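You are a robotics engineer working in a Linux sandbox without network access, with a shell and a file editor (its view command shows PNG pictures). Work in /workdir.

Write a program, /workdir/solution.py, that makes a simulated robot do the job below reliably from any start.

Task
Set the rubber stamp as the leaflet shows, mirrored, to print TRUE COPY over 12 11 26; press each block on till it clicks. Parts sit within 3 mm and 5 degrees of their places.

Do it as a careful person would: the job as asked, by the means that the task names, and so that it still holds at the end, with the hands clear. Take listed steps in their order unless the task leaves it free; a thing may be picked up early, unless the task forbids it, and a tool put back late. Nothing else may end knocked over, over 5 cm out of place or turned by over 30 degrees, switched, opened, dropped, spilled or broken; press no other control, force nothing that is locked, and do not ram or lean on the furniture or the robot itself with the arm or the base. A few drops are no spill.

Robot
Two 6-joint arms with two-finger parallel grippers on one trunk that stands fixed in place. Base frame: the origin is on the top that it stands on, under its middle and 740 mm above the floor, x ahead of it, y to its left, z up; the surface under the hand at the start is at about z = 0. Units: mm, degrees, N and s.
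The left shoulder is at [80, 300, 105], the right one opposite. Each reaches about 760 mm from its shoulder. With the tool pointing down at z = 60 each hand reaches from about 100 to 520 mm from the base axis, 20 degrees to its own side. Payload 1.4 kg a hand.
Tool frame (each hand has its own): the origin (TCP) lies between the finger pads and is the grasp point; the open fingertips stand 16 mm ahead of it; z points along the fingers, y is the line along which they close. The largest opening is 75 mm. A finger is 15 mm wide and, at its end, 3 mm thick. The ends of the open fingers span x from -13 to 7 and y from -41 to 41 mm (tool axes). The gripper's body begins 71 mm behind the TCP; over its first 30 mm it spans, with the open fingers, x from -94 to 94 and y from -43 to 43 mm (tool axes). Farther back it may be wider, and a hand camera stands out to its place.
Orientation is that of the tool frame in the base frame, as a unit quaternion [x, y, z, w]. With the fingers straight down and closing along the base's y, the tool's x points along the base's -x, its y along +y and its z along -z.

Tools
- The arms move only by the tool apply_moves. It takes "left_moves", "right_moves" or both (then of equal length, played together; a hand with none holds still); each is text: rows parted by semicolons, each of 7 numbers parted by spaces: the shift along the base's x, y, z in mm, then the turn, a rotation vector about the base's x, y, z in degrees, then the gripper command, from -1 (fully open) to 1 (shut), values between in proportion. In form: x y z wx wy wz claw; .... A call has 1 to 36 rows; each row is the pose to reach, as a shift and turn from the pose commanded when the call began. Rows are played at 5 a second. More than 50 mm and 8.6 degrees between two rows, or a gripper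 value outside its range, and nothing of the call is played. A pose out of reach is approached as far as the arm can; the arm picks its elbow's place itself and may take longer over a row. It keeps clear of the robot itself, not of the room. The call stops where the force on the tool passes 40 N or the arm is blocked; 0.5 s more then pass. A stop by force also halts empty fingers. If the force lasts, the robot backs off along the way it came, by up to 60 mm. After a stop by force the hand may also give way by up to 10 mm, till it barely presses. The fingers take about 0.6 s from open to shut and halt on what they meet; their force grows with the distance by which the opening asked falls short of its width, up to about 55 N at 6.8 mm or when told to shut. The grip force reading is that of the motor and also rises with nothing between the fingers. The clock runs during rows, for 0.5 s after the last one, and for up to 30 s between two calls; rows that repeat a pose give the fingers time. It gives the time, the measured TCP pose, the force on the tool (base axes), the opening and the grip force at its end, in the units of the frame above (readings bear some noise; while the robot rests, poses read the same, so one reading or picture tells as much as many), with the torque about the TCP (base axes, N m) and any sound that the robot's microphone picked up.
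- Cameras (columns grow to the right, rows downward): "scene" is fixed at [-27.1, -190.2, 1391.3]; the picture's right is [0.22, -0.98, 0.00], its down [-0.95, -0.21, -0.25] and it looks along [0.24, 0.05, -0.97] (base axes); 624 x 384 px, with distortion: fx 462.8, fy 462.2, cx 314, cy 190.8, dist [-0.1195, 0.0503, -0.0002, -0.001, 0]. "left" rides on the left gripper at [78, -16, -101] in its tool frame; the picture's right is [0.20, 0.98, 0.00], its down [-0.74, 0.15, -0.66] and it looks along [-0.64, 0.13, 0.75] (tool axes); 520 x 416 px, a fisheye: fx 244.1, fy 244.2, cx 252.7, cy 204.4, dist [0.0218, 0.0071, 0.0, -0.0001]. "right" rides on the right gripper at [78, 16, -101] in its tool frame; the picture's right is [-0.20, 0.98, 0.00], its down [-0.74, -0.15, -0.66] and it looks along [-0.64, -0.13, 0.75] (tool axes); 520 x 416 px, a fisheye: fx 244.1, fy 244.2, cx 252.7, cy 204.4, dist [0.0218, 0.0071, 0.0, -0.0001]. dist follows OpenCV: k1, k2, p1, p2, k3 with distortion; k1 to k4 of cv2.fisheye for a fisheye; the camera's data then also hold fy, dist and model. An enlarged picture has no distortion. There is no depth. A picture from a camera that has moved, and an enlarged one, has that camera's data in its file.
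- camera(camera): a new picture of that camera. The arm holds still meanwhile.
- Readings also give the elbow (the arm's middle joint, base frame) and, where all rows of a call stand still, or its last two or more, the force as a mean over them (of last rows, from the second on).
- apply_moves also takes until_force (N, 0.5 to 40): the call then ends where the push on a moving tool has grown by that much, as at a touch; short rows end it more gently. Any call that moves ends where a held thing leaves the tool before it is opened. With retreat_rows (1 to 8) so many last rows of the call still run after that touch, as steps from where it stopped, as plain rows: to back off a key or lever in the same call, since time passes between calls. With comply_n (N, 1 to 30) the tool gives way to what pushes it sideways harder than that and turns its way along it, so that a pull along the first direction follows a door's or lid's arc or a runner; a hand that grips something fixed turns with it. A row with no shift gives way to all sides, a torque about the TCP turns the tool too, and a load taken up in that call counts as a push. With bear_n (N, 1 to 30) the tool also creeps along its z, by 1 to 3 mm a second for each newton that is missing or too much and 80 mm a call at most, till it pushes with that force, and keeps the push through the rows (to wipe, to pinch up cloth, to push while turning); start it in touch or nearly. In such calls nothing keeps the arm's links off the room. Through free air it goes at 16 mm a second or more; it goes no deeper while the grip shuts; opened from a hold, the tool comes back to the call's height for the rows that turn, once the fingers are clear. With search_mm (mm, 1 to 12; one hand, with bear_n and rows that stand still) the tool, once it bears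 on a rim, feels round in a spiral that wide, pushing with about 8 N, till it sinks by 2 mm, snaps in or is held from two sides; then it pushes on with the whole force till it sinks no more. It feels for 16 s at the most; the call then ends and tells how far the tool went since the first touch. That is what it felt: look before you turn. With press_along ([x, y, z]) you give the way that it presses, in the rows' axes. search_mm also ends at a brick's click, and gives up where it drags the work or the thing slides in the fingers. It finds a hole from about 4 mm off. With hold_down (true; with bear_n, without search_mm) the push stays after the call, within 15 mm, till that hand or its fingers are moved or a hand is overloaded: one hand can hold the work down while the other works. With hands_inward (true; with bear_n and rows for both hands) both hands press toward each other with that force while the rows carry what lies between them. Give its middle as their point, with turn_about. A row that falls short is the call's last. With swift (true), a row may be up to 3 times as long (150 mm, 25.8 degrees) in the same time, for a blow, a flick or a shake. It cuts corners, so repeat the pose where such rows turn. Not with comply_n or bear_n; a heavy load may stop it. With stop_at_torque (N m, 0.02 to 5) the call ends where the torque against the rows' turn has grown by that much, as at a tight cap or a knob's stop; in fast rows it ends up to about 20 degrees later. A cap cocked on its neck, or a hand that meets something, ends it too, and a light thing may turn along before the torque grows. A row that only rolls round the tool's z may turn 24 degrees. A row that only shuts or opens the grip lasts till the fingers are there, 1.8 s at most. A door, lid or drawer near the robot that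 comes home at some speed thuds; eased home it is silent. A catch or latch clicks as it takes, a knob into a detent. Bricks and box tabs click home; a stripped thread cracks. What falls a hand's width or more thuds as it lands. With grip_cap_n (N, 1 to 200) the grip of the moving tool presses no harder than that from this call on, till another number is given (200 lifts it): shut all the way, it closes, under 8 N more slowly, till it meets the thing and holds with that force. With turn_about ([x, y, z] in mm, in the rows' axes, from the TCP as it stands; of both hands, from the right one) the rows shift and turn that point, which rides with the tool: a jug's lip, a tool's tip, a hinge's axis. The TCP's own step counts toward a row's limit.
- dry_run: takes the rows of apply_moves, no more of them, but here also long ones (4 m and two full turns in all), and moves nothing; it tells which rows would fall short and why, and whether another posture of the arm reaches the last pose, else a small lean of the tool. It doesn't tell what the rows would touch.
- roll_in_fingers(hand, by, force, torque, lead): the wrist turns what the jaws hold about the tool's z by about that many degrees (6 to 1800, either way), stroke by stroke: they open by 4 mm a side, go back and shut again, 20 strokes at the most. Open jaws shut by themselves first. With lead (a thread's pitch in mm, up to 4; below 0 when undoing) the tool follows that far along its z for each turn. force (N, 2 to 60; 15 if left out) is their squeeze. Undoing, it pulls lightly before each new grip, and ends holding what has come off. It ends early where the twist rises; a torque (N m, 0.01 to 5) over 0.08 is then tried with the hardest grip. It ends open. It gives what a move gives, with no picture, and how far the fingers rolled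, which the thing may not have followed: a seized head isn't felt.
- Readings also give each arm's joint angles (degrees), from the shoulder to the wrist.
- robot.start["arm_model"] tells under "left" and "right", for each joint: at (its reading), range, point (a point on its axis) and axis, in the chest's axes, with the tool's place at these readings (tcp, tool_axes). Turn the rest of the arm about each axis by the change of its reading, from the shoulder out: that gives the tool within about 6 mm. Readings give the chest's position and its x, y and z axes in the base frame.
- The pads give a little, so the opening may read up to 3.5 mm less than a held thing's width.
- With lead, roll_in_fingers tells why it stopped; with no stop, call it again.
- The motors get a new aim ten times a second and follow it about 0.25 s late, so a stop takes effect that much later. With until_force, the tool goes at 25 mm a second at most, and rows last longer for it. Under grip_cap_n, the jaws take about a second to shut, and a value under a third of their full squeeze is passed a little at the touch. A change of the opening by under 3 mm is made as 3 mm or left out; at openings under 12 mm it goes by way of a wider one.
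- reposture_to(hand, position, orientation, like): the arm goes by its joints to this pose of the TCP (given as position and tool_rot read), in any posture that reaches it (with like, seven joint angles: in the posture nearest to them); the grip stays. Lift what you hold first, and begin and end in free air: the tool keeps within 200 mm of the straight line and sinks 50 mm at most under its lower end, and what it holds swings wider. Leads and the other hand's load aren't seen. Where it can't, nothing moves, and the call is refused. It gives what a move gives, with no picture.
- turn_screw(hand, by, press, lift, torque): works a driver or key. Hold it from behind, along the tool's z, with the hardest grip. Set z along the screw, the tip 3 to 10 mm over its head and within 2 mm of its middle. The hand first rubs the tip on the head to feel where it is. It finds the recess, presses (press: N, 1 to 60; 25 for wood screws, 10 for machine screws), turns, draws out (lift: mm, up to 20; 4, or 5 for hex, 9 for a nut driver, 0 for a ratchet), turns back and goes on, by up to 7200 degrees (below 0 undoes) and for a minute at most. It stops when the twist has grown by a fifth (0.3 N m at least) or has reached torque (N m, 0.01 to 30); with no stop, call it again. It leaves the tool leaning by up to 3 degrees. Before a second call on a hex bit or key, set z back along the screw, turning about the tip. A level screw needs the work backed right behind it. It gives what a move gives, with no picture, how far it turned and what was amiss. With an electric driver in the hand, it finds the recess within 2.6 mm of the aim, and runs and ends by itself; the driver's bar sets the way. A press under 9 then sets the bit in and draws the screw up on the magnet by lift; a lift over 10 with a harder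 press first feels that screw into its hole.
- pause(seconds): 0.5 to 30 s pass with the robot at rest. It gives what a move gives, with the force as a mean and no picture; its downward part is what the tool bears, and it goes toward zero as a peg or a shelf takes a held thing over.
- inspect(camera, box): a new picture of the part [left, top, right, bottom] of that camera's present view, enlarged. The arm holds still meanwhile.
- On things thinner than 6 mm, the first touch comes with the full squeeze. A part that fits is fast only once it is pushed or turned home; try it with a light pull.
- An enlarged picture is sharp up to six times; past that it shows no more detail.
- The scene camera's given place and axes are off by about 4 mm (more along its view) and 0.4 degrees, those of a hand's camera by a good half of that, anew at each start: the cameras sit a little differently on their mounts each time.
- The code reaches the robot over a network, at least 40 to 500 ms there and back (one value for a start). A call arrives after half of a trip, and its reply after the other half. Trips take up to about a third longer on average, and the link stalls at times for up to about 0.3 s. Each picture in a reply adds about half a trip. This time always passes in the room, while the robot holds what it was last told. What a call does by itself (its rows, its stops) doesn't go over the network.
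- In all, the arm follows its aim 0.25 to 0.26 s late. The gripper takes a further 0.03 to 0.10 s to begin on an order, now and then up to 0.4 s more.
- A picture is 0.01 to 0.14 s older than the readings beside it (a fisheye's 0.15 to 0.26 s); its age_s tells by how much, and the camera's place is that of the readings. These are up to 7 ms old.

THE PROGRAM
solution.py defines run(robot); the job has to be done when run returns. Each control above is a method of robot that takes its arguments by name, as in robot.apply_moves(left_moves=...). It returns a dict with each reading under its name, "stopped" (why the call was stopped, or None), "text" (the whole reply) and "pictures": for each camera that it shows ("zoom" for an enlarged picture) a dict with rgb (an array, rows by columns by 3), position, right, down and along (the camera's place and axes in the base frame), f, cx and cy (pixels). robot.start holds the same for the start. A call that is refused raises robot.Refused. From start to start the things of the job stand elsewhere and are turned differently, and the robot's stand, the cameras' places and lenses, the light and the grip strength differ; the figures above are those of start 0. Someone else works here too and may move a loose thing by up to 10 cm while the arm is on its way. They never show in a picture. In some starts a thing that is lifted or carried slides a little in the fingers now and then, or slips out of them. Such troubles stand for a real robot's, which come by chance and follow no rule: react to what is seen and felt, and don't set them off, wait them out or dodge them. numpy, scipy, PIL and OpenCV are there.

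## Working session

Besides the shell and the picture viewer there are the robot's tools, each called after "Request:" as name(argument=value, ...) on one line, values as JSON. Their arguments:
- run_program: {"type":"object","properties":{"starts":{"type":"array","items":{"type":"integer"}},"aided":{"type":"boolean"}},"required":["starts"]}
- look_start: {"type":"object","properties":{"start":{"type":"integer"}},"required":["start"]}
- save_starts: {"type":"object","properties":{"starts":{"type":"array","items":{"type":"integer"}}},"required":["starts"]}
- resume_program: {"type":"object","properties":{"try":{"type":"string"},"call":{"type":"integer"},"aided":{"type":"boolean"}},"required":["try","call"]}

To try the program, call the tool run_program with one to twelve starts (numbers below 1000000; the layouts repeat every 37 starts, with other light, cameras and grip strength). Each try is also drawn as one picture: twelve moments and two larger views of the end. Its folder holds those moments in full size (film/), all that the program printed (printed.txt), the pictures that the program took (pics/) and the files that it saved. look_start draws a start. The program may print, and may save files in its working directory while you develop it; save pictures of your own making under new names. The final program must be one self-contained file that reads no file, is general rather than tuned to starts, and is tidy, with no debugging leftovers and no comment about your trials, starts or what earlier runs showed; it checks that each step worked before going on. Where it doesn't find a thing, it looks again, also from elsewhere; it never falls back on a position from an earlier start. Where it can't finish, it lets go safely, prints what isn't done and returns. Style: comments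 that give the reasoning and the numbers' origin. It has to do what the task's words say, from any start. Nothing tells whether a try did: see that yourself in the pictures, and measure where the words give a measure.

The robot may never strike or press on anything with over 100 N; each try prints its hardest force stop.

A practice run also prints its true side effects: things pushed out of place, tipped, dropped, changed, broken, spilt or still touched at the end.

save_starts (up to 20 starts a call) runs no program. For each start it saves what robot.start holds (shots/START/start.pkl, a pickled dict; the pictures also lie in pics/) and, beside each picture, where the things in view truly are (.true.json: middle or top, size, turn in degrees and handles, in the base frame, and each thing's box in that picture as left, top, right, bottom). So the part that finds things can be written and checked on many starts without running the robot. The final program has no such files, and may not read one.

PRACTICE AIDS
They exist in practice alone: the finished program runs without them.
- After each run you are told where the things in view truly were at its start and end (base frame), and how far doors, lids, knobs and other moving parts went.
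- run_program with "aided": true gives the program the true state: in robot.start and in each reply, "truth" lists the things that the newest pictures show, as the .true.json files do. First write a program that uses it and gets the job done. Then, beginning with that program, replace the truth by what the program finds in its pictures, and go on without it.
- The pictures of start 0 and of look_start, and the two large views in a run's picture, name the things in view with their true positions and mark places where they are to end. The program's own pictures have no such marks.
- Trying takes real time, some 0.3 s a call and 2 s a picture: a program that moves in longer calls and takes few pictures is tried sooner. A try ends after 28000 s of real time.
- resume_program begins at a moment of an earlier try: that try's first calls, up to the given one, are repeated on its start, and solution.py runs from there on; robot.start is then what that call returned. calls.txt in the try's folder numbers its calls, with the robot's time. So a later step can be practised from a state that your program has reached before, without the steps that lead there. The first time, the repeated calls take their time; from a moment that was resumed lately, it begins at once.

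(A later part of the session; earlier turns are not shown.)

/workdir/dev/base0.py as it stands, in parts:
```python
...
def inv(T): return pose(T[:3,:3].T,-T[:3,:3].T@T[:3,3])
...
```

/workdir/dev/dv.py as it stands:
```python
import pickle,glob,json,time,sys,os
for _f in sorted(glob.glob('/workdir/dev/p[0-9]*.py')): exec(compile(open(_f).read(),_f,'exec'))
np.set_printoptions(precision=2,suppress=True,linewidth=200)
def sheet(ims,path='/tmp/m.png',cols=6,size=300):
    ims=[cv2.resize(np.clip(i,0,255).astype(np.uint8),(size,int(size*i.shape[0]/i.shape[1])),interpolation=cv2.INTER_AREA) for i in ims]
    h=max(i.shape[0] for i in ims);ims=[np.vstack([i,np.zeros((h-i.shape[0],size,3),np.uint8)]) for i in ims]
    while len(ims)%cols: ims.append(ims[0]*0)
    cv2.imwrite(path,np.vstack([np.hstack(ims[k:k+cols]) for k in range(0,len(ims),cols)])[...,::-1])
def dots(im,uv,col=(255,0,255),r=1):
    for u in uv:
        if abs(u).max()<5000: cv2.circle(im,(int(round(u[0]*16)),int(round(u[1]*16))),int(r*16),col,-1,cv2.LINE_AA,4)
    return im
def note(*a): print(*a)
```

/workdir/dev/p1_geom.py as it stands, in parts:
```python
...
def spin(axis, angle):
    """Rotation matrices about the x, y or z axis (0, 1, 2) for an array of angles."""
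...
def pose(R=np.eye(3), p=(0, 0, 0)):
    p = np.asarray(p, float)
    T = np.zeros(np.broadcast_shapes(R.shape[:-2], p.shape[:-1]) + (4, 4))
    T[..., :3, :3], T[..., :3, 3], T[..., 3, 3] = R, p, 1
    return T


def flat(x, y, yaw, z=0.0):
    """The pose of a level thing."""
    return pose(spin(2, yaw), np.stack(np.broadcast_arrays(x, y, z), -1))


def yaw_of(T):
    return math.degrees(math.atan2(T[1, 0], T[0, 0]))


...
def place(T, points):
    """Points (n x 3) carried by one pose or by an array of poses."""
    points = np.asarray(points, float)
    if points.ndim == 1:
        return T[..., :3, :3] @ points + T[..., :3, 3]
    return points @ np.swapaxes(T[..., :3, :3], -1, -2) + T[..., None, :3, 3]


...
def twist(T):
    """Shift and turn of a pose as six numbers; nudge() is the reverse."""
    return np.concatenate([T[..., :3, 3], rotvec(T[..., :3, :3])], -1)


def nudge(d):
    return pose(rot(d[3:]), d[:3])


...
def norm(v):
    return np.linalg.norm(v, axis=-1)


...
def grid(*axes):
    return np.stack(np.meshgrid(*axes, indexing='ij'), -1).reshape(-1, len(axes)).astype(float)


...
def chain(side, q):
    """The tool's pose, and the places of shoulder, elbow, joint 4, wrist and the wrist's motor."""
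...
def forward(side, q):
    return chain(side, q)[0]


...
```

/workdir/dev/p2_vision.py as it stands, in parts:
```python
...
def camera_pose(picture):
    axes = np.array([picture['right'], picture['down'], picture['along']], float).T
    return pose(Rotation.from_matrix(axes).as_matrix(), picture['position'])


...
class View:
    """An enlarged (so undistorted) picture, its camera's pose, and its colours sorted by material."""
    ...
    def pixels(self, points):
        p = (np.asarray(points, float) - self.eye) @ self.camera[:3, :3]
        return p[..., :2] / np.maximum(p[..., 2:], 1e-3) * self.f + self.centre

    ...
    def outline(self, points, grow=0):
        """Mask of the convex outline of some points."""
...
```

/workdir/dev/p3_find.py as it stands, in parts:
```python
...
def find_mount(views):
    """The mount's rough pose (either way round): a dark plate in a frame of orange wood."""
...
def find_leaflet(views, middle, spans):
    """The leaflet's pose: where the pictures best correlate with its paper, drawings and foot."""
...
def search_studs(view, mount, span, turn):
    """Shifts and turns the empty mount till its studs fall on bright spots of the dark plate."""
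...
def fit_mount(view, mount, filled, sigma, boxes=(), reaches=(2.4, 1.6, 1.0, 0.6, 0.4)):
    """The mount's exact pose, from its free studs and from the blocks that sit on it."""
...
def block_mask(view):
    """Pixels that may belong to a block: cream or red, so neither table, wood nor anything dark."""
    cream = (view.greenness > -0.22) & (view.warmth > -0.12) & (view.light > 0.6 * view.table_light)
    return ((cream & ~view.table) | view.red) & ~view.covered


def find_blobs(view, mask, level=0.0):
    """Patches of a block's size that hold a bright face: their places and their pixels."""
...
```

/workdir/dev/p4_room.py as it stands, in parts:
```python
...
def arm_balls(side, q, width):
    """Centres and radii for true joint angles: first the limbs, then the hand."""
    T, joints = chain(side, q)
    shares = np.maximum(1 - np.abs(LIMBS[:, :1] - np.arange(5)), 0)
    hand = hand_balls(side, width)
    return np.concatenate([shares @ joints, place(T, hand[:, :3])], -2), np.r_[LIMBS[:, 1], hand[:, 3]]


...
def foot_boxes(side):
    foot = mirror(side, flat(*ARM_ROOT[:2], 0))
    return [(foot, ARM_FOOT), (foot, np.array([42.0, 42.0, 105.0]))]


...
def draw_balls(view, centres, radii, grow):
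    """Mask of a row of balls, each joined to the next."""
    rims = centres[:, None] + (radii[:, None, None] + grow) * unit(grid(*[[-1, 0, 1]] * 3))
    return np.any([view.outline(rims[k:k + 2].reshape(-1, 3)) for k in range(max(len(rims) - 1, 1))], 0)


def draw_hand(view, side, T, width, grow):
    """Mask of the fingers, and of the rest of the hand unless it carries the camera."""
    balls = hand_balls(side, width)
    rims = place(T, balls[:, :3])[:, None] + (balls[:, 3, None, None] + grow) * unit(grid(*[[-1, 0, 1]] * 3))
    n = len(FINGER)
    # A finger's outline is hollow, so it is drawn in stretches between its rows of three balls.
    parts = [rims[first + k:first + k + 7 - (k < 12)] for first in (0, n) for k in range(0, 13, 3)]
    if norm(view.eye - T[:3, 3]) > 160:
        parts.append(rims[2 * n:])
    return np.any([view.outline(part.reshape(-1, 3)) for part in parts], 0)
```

View /tmp/m.png

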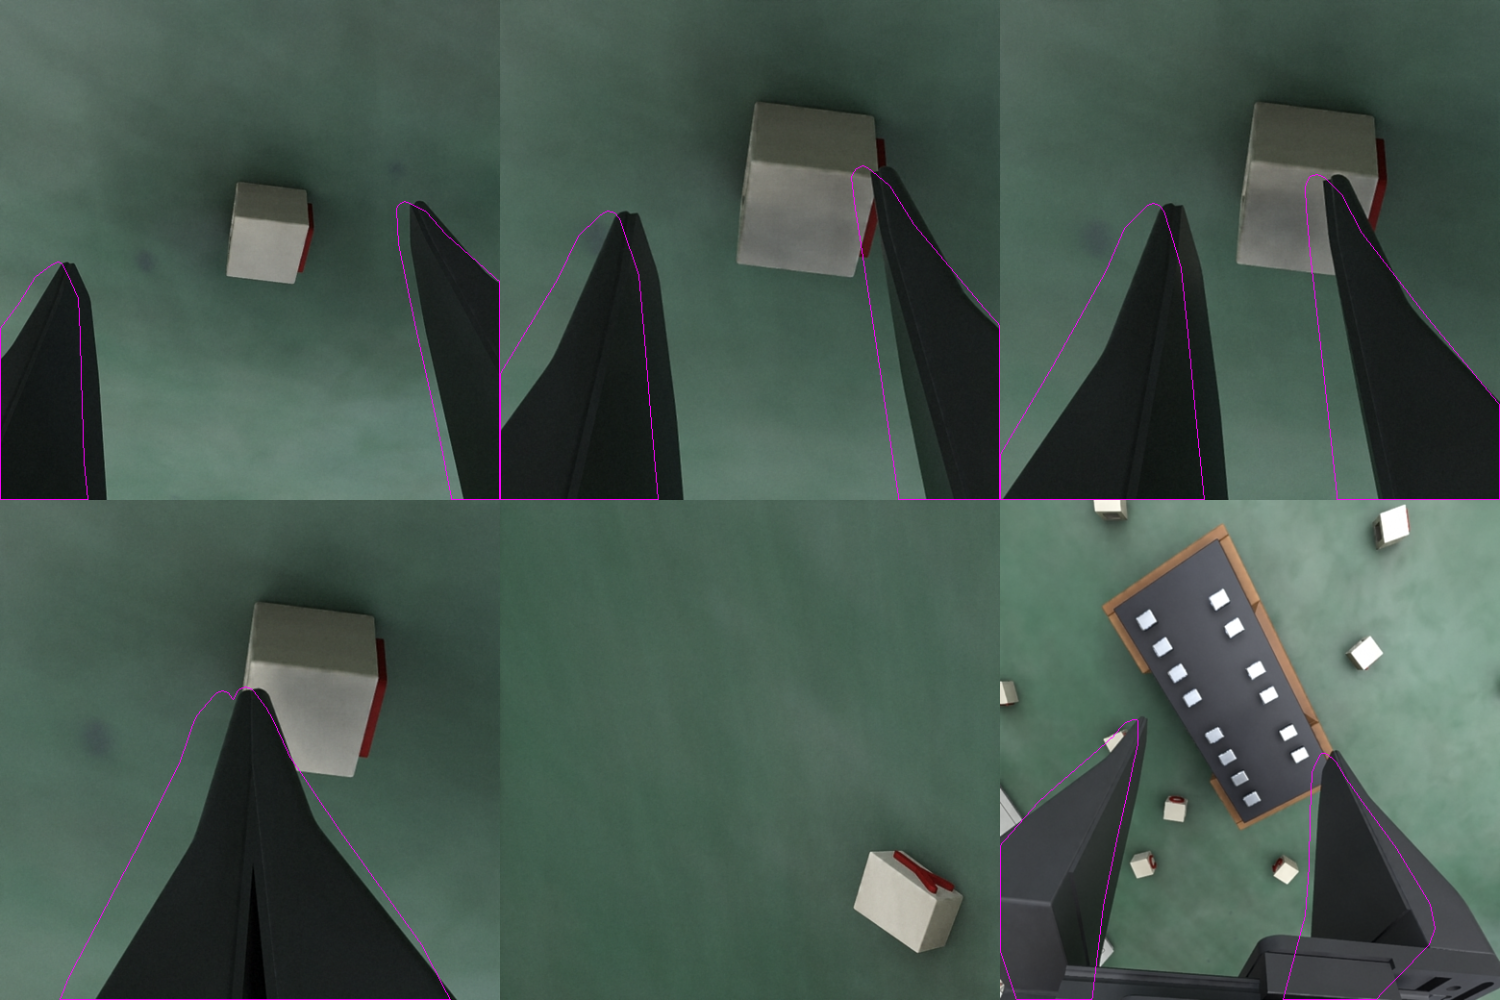

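```bash
cd /workdir/dev; python3 - <<'EOF'
s=open('p4_room.py').read()
s=s.replace('''    if norm(view.eye - T[:3, 3]) > 160:
        parts.append(rims[2 * n:])
''','''    parts.append(rims[2 * n:] if norm(view.eye - T[:3, 3]) > 160 else rims[2 * n:2 * n + 9])
''').replace('"""Mask of the fingers, and of the rest of the hand unless it carries the camera."""','"""Mask of a hand. Its own camera sees only the fingers and their rail."""')
open('p4_room.py','w').write(s)
EOF
cat > /tmp/a.py <<'EOF'
exec(open('dv.py').read())
out={}
for run,st in [('006_start0',0),('006_start2',2)]:
  tr=[t for t in json.load(open(f'../shots/{st}/pics/000_scene.true.json'))['things'] if t['name']=='stamp mount'][0]
  M=flat(tr['centre'][0],tr['centre'][1],tr['yaw'],82)
  for side in ('right','left'):
    L=pickle.load(open(f'../runs/{run}/{side}_log.pkl','rb')); obs=[]
    for e in L:
        v=View(e['pic'],camera_pose(e['pic'])); v.covered=draw_hand(v,side,e['T'],e['width'],3)
        t=time.time(); M0=search_studs(v,M,30,10)
        f=fit_mount(v,M0,set(),[10,10,10,6,6,6]); f=fit_mount(v,f.T,set(),[10,10,10,6,6,6])
        obs.append(dict(q=e['q'],cam=inv(e['T'])@v.camera,C=inv(v.camera)@f.T,cov=f.covariance,sup=f.support,tag=e['tag']))
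    print(run,side,np.array([o['sup'] for o in obs]),time.time()-t, np.sqrt(np.diag(f.covariance)))
    out[run,side]=(M,obs)
pickle.dump(out,open('/tmp/obs.pkl','wb'))
EOF
python3 - < /tmp/a.py
```

```text
006_start0 right [0.48 0.92 0.96 0.94 0.93 0.96 0.97 0.98 0.97 0.98 0.97 0.97 0.97 0.97 0.38 0.99 0.3  0.97 0.99 0.98 0.96 0.94 0.94 0.94 0.95 0.93 0.93 0.94] 0.259753942489624 [0.06 0.04 0.15 0.18 0.13 0.04]
006_start0 left [0.93 0.97 1.   0.97 0.97 0.9  0.96 0.97 0.97 0.95 0.97 0.95 0.94 0.93 0.96 0.94 0.96 0.96 0.97 0.96 0.98 0.98 0.97 0.98 0.98 0.98 0.97 0.99] 0.27470898628234863 [0.14 0.04 0.18 0.12 0.1  0.04]
006_start2 right [0.76 0.67 0.92 0.95 0.97 0.98 0.97 0.96 0.98 0.97 0.97 0.96 0.99 0.97 0.99 0.98 0.97 0.97 0.97 0.89 0.83 0.85 0.86 0.85 0.84 0.82 0.84 0.86] 0.2600209712982178 [0.08 0.04 0.17 0.21 0.15 0.05]
006_start2 left [0.74 0.77 0.98 0.95 0.96 0.93 0.95 0.97 0.96 0.96 0.99 0.98 0.96 0.96 0.94 0.92 0.96 0.95 0.95 0.97 0.92 0.94 0.94 0.92 0.88 0.89 0.92 0.92] 0.2987484931945801 [0.14 0.07 0.18 0.11 0.1  0.04]
```

```bash
cd /workdir/dev; cat > /tmp/a.py <<'EOF'
exec(open('dv.py').read())
out=pickle.load(open('/tmp/obs.pkl','rb'))
def levers(q):
    T,J=chain('right',np.r_[0,q[1:]])
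    hand=J[3]+70*T[:3,2]
    return np.array([0,(J[1,0]+J[2,0]+hand[0])/3-J[0,0],(J[2,0]+hand[0])/2-J[1,0],hand[0]-J[2,0],hand[1]-J[3,1],0])
for (run,side),(M,obs) in out.items():
    obs=[o for o in obs if o['sup']>0.8]
    for mode in ('off','sag','sag+lash','sag+geom'):
        def res(x,raw=False):
            r=[]
            Mx=M@flat(*x[:3])
            for o in obs:
                l=levers(o['q'])
                q=o['q']+x[3:9]
                if mode!='off': q=q+x[15:21]*l/300
                if 'lash' in mode: q=q+x[21:27]*np.tanh(l/10)
                F=forward(side,q)
                if 'geom' in mode: F=nudge(x[21:27])@F
                C=F@o['cam']@nudge(x[9:15])
                r.append(twist(inv(Mx)@C@o['C']))
            r=np.array(r)
            if raw: return r
            return np.r_[(r/[.5,.5,.5,.25,.25,.15]).ravel(),x[:3]/[.5,.5,.5],x[3:9]/3,x[9:15]/[2,2,2,.5,.5,.5],x[15:21]/1.5,x[21:27]/1]
        s=least_squares(res,np.zeros(27)); r=res(s.x,True)
        print(run,side,mode,'rms',r.std(0),'off',s.x[3:9],'cam',s.x[9:15],'sag',s.x[15:21],'x',s.x[21:27])
EOF
python3 - < /tmp/a.py
```

```text
006_start0 right off rms [1.05 0.7  1.24 0.39 0.25 0.18] off [-0.04  1.13 -1.38  3.33  3.65 -0.77] cam [-1.14 -2.39  1.25 -0.14 -0.37 -0.15] sag [0. 0. 0. 0. 0. 0.] x [0. 0. 0. 0. 0. 0.]
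006_start0 right sag rms [0.87 0.6  0.79 0.39 0.17 0.2 ] off [-0.32  3.89 -2.78  2.89  3.26 -1.13] cam [-0.91 -2.09 -0.37 -0.18 -0.36 -0.23] sag [-0.   -2.83  0.87  1.59 -4.09  0.  ] x [0. 0. 0. 0. 0. 0.]
006_start0 right sag+lash rms [0.9  0.61 0.78 0.39 0.18 0.2 ] off [-0.33  3.55 -2.45  3.08  3.24 -1.14] cam [-0.94 -1.94 -0.57 -0.2  -0.36 -0.23] sag [ 0.   -2.88  0.85  1.59 -2.89 -0.  ] x [-0.    0.39 -0.27 -0.24 -0.15  0.  ]
006_start0 right sag+geom rms [0.75 0.51 0.58 0.34 0.2  0.18] off [-2.06  2.01  0.65  2.61  2.95 -0.18] cam [-1.81 -0.41 -1.39 -0.28 -0.43 -0.08] sag [-0.   -1.12 -0.23  0.59  0.67 -0.  ] x [ 0.42  0.55  0.35  0.23 -1.25  2.67]
006_start0 left off rms [0.56 0.77 0.78 0.35 0.28 0.19] off [ 0.08  0.07  0.55 -0.81 -0.11 -2.73] cam [-4.14  1.51  1.5   0.36  0.04  0.81] sag [0. 0. 0. 0. 0. 0.] x [0. 0. 0. 0. 0. 0.]
006_start0 left sag rms [0.56 0.77 0.74 0.33 0.28 0.19] off [ 0.07 -0.3  -0.93 -0.52 -0.13 -2.73] cam [-4.15  0.55  2.89  0.41  0.05  0.82] sag [-0.    0.31  1.36  0.35  1.73  0.  ] x [0. 0. 0. 0. 0. 0.]
006_start0 left sag+lash rms [0.55 0.77 0.74 0.33 0.27 0.19] off [ 0.07 -0.24 -0.84 -0.95 -0.14 -2.75] cam [-4.16  0.61  2.84  0.38  0.06  0.83] sag [ 0.    0.31  1.34  0.25  2.62 -0.  ] x [ 0.   -0.03 -0.09  0.45 -0.1   0.  ]
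006_start0 left sag+geom rms [0.55 0.77 0.71 0.32 0.26 0.19] off [-0.02  0.42 -1.83 -0.23 -0.24 -2.44] cam [-3.91  0.21  3.38  0.41  0.05  0.76] sag [-0.    0.3   1.85  0.57  2.2  -0.  ] x [ 0.04  0.19  0.07 -0.32 -0.56 -0.02]
006_start2 right off rms [0.86 0.64 0.56 0.19 0.21 0.21] off [-1.    1.41 -1.13  2.61  0.38 -0.9 ] cam [ 1.19 -1.4  -0.82  0.3   0.34  0.  ] sag [0. 0. 0. 0. 0. 0.] x [0. 0. 0. 0. 0. 0.]
006_start2 right sag rms [0.79 0.63 0.49 0.19 0.19 0.2 ] off [-1.12  1.69 -1.9   2.11  0.21 -0.96] cam [ 1.24  0.36 -2.7   0.35  0.35  0.01] sag [ 0.   -0.25  1.38 -1.18 -3.29  0.  ] x [0. 0. 0. 0. 0. 0.]
006_start2 right sag+lash rms [0.67 0.68 0.48 0.19 0.17 0.2 ] off [-1.13  1.64 -1.5   2.39  0.12 -1.03] cam [ 1.07  0.7  -2.95  0.29  0.28  0.  ] sag [ 0.   -0.38  1.2  -1.02  0.75 -0.  ] x [-0.    0.18 -0.17 -0.44 -0.42  0.  ]
006_start2 right sag+geom rms [0.62 0.56 0.4  0.19 0.17 0.19] off [-2.18  0.78  0.02  1.3  -0.43 -0.24] cam [ 0.93  0.4  -2.48  0.25  0.3   0.07] sag [ 0.   -0.06  1.13 -0.49 -0.76 -0.  ] x [ 0.23  0.09  0.16 -0.6  -0.81  1.05]
006_start2 left off rms [0.39 0.67 0.86 0.26 0.21 0.15] off [ 0.46 -0.81  1.09 -1.87 -0.98 -1.85] cam [-0.23  2.37 -4.77  0.39 -0.14  0.03] sag [0. 0. 0. 0. 0. 0.] x [0. 0. 0. 0. 0. 0.]
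006_start2 left sag rms [0.34 0.65 0.72 0.27 0.23 0.13] off [ 0.49 -2.22 -0.51 -1.54 -0.94 -1.71] cam [-0.15  1.64 -3.61  0.4  -0.13  0.01] sag [-0.    1.33  1.97 -0.83  2.37  0.  ] x [0. 0. 0. 0. 0. 0.]
006_start2 left sag+lash rms [0.34 0.57 0.72 0.28 0.23 0.14] off [ 0.5  -2.08 -0.53 -0.96 -0.98 -1.65] cam [-0.13  1.39 -3.25  0.39 -0.13  0.  ] sag [-0.    1.37  2.03 -0.62  0.05  0.  ] x [-0.   -0.23 -0.06 -0.53  0.26  0.  ]
006_start2 left sag+geom rms [0.38 0.65 0.68 0.25 0.21 0.13] off [ 0.62 -0.95 -1.87 -1.25 -1.06 -1.54] cam [ 0.05  0.69 -2.7   0.4  -0.13 -0.02] sag [-0.    0.94  2.5  -0.46  2.52 -0.  ] x [-0.05  0.35  0.66 -0.3  -0.47  0.52]
```

```bash
cd /workdir; df -h . | tail -1; du -sh runs; cat runs/008_start3/calls.txt | head -12 | cut -c1-260; ls runs/008_start3/pics | head -20; cat runs/008_start3/pics/001_zoom.json; python3 -c "
import pickle
s=pickle.load(open('shots/0/start.pkl','rb'))
print(s.keys()); print({k:(v if k!='rgb' else v.shape) for k,v in s['pictures']['right'].items()}); print(s['text'][:1500])"
```

```text
/dev/vda        252G  1.8G   80G   3% /
407M	runs
1 0.1 s inspect
2 1.4 s apply_moves
3 2.9 s apply_moves
4 3.1 s inspect
5 3.3 s inspect
6 3.5 s inspect
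7 4.8 s apply_moves
8 6.4 s apply_moves
9 6.5 s inspect
10 6.7 s inspect
11 7.0 s inspect
12 7.2 s inspect
000_left.json
000_left.png
000_right.json
000_right.png
000_scene.json
000_scene.png
001_zoom.json
001_zoom.png
004_zoom.json
004_zoom.png
005_zoom.json
005_zoom.png
006_zoom.json
006_zoom.png
010_zoom.json
010_zoom.png
011_zoom.json
011_zoom.png
012_zoom.json
012_zoom.png
{"position": [323.2, -280.0, 221.5], "right": [0.1993, 0.9799, 0.0068], "down": [0.7533, -0.1576, 0.6385], "along": [0.6267, -0.1221, -0.7696], "f": 570.6, "cx": 238.6, "cy": 338.9, "age_s": 0.19}dict_keys(['stopped', 'text', 'time', 'left_position', 'left_tool_rot', 'left_wrist_force', 'left_ft_torque', 'left_width', 'left_finger_force', 'left_joint angles', 'left_elbow', 'right_position', 'right_tool_rot', 'right_wrist_force', 'right_ft_torque', 'right_width', 'right_finger_force', 'right_joint angles', 'right_elbow', 'chest position', 'chest axes', 'pictures', 'arm_model'])
{'position': array([ 322.4, -279.4,  221. ]), 'right': array([0.2056, 0.9786, 0.0064]), 'down': array([ 0.7535, -0.1625,  0.637 ]), 'along': array([ 0.6244, -0.1261, -0.7708]), 'f': 244.1, 'cx': 252.7, 'cy': 204.4, 'fy': 244.2, 'dist': array([ 0.0218,  0.0071,  0.    , -0.0001]), 'model': 'fisheye', 'age_s': 0.208, 'rgb': (416, 520, 3)}
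time: 0.0
left_position: [397.1, 295.2, 114.6]
left_tool_rot: [-0.002, 1.0, -0.003, -0.005]
left_wrist_force: [0.7, 0.3, -0.9]
left_ft_torque: [0.02, 0.0, -0.01]
left_width: 75.1
left_finger_force: 0.1
left_joint angles: [0.5, 25.0, 0.0, 76.5, 79.1, 89.5, 0.7]
left_elbow: [192.0, 298.9, 344.1]
right_position: [397.5, -294.5, 119.3]
right_tool_rot: [0.001, 1.0, 0.006, -0.011]
right_wrist_force: [-0.9, 0.2, 0.1]
right_ft_torque: [0.0, 0.02, 0.0]
right_width: 75.1
right_finger_force: 0.1
right_joint angles: [0.5, 25.9, 0.0, 74.2, 81.2, 89.3, 0.6]
right_elbow: [195.0, -299.0, 342.1]
chest position: [-0.1, 0.2, 105.1]
chest axes: [[1.0, 0.0, 0.0], [0.0, 1.0, 0.0], [0.0, 0.0, 1.0]]
```

```bash
cd /workdir/dev; cat > /tmp/a.py <<'EOF'
exec(open('dv.py').read())
ims=[]
for st in (3,5,8,10,12,14,18,21):
    R=pickle.load(open(f'../runs/008_start{st}/right_log.pkl','rb')); L=pickle.load(open(f'../runs/008_start{st}/left_log.pkl','rb'))
    truth=json.load(open(f'../shots/{st}/pics/000_scene.true.json'))['things']
    qs={'right':R[-1]['q'],'left':L[-1]['q']}
    def mk(e):
        v=View(e['pic'],camera_pose(e['pic']))
        for side,q in qs.items():
            c,r=arm_balls(side,q,75); n=len(LIMBS)
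            v.covered|=draw_balls(v,c[:n],r[:n],8)|draw_hand(v,side,forward(side,q),75,12)
            for T,h in foot_boxes(side): v.covered|=v.outline(place(T,CORNERS*h).clip([-1e4,-1e4,0],None))
        v.covered|=draw_balls(v,MAST[:,:3],MAST[:,3],5)
        return v
    t=time.time()
    al=mk([e for e in L if e['tag']=='all'][0]); tiles=[mk(e) for e in L if e['tag']=='tile']
    t1=time.time()-t
    M,sc=find_mount([al]); t2=time.time()-t
    tm=[x for x in truth if x['name']=='stamp mount']; tl=[x for x in truth if x['name']=='leaflet']
    if M[0,1]<0: M=M@pose(spin(2,180))
    c=place(M,[0,300,0])
    Lf,sl=find_leaflet([al],(c[0],c[1],yaw_of(M)),(120,120,28)); t3=time.time()-t
    print(st,'mount',M[:2,3],round(yaw_of(M)),round(sc,2),[(x['centre'],x['yaw']) for x in tm],'leaf',Lf[:2,3],round(yaw_of(Lf)),round(sl,2),[(x['centre'],x['yaw']) for x in tl],np.array([t1,t2,t3]))
    pts=[]
    for v in tiles:
        for p,px in find_blobs(v,block_mask(v)): pts.append(p)
    pts=np.array(pts); tb=np.array([x['centre'] for x in truth if 'block' in x['name']])
    D=norm(pts[:,None,:2]-tb[None,:,:2]); print('   found',(D.min(0)<25).sum(),'of',len(tb),'false',pts[D.min(1)>25][:,:2].round().tolist())
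    im=np.ascontiguousarray(al.rgb.astype(np.uint8)); cs,_=cv2.findContours(al.covered.astype(np.uint8),cv2.RETR_LIST,cv2.CHAIN_APPROX_NONE); cv2.drawContours(im,cs,-1,(255,0,255),1)
    dots(im,al.pixels(pts),(255,255,0),1.5); dots(im,al.pixels(place(Lf,LEAFLET)),(255,0,0),2); dots(im,al.pixels(place(M,grid([-76,76],[-34,34],[0]))),(0,255,255),2)
    ims.append(im)
sheet(ims,cols=3,size=624)
EOF
python3 - < /tmp/a.py
```

```text
3 mount [337.33 130.67] -97 0.41 [([326.0, 134.0, 51.0], -97.0)] leaf [638.88 101.71] -104 0.67 [([619.0, 104.0, 133.0], -104.0)] [0.27 0.69 0.84]
   found 11 of 14 false [[290.0, 1090.0], [619.0, 150.0], [617.0, 123.0], [619.0, 150.0], [609.0, 48.0], [561.0, 6.0], [885.0, 376.0], [627.0, 184.0], [619.0, 150.0], [618.0, 124.0], [619.0, 150.0], [609.0, 115.0], [609.0, 45.0], [570.0, 40.0], [593.0, -16.0], [561.0, 6.0], [552.0, -28.0]]
5 mount [518.67 -77.33] -8 0.4 [([515.0, -71.0, 51.0], -10.0)] leaf [644.42 221.08] -3 0.66 [([643.0, 223.0, 133.0], -3.0)] [0.31 0.62 0.72]
   found 14 of 14 false [[-152.0, -178.0], [301.0, 335.0], [271.0, 418.0], [288.0, 418.0], [304.0, 417.0], [321.0, 417.0], [572.0, 193.0], [607.0, 192.0], [643.0, 191.0], [698.0, 207.0], [712.0, 206.0], [722.0, 168.0], [777.0, 203.0], [757.0, 166.0], [792.0, 165.0], [840.0, -123.0]]
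8 mount [338.67  96.  ] -96 0.43 [([323.0, 92.0, 51.0], -97.0)] leaf [663.69  55.31] -103 0.65 [([632.0, 45.0, 133.0], -103.0)] [0.23 0.54 0.64]
   found 9 of 14 false [[70.0, 679.0], [1015.0, 365.0], [1008.0, 339.0], [1004.0, 322.0], [998.0, 295.0], [994.0, 278.0], [677.0, 97.0], [680.0, -13.0], [665.0, -78.0], [619.0, -17.0], [610.0, -51.0], [602.0, -86.0], [603.0, -86.0]]
10 mount [248.    34.67] -105 0.39 [([247.0, 39.0, 51.0], -105.0)] leaf [ 526.65 -115.33] -109 0.63 [([517.0, -114.0, 133.0], -110.0)] [0.2  0.44 0.53]
   found 11 of 14 false [[679.0, 1681.0], [456.0, -215.0], [534.0, -81.0], [522.0, -189.0], [508.0, -227.0], [468.0, -182.0]]
12 mount [ 269.33 -113.33] -91 0.4 [([283.0, -129.0, 51.0], -92.0)] leaf [ 583.98 -207.49] -92 0.62 [([588.0, -226.0, 133.0], -94.0)] [0.14 0.39 0.47]
   found 7 of 12 false [[556.0, -292.0], [620.0, -225.0], [616.0, -290.0], [558.0, -257.0], [556.0, -292.0], [554.0, -327.0]]
14 mount [224.   -30.67] -92 0.17 [([225.0, -21.0, 51.0], -93.0)] leaf [ 527.82 -117.14] -88 0.54 [([527.0, -100.0, 133.0], -89.0)] [0.16 0.4  0.5 ]
   found 5 of 13 false [[1388.0, 63.0], [1382.0, 154.0], [1283.0, 169.0], [615.0, -168.0], [1259.0, -608.0], [502.0, -189.0], [502.0, -153.0], [502.0, -189.0], [501.0, -153.0], [-41.0, -38.0], [207.0, 191.0], [-84.0, 263.0]]
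18 mount [416. 180.] -145 0.41 [([422.0, 184.0, 51.0], -144.0)] leaf [675.97 -17.41] -140 0.64 [([678.0, -11.0, 133.0], -140.0)] [0.16 0.42 0.52]
   found 11 of 14 false [[2366.0, 1649.0], [1824.0, 1170.0], [259.0, 508.0], [1142.0, 892.0], [1021.0, 664.0], [1081.0, 41.0], [1051.0, 15.0], [714.0, 20.0]]
21 mount [668.   -18.67] -21 0.01 [([302.0, -23.0, 51.0], -101.0)] leaf [673.14 247.44] -43 0.16 [([632.0, -102.0, 133.0], -100.0)] [0.17 0.42 0.51]
   found 4 of 13 false [[1229.0, -1309.0], [2352.0, -904.0], [1172.0, -1220.0], [1505.0, -1038.0], [1063.0, -1130.0], [1447.0, -987.0], [1008.0, -1036.0], [1377.0, -896.0], [1103.0, -899.0], [1134.0, -752.0], [1161.0, -717.0], [1561.0, -562.0], [1517.0, -530.0], [1156.0, -620.0], [1158.0, -540.0], [1109.0, -491.0], [1200.0, -427.0], [1723.0, -251.0], [1195.0, -395.0], [1381.0, -322.0], [1217.0, -271.0], [1450.0, -80.0], [1181.0, -162.0], [1259.0, -137.0], [1280.0, 27.0], [83.0, -615.0], [-34.0, -546.0], [583.0, -143.0], [162.0, 159.0]]
```

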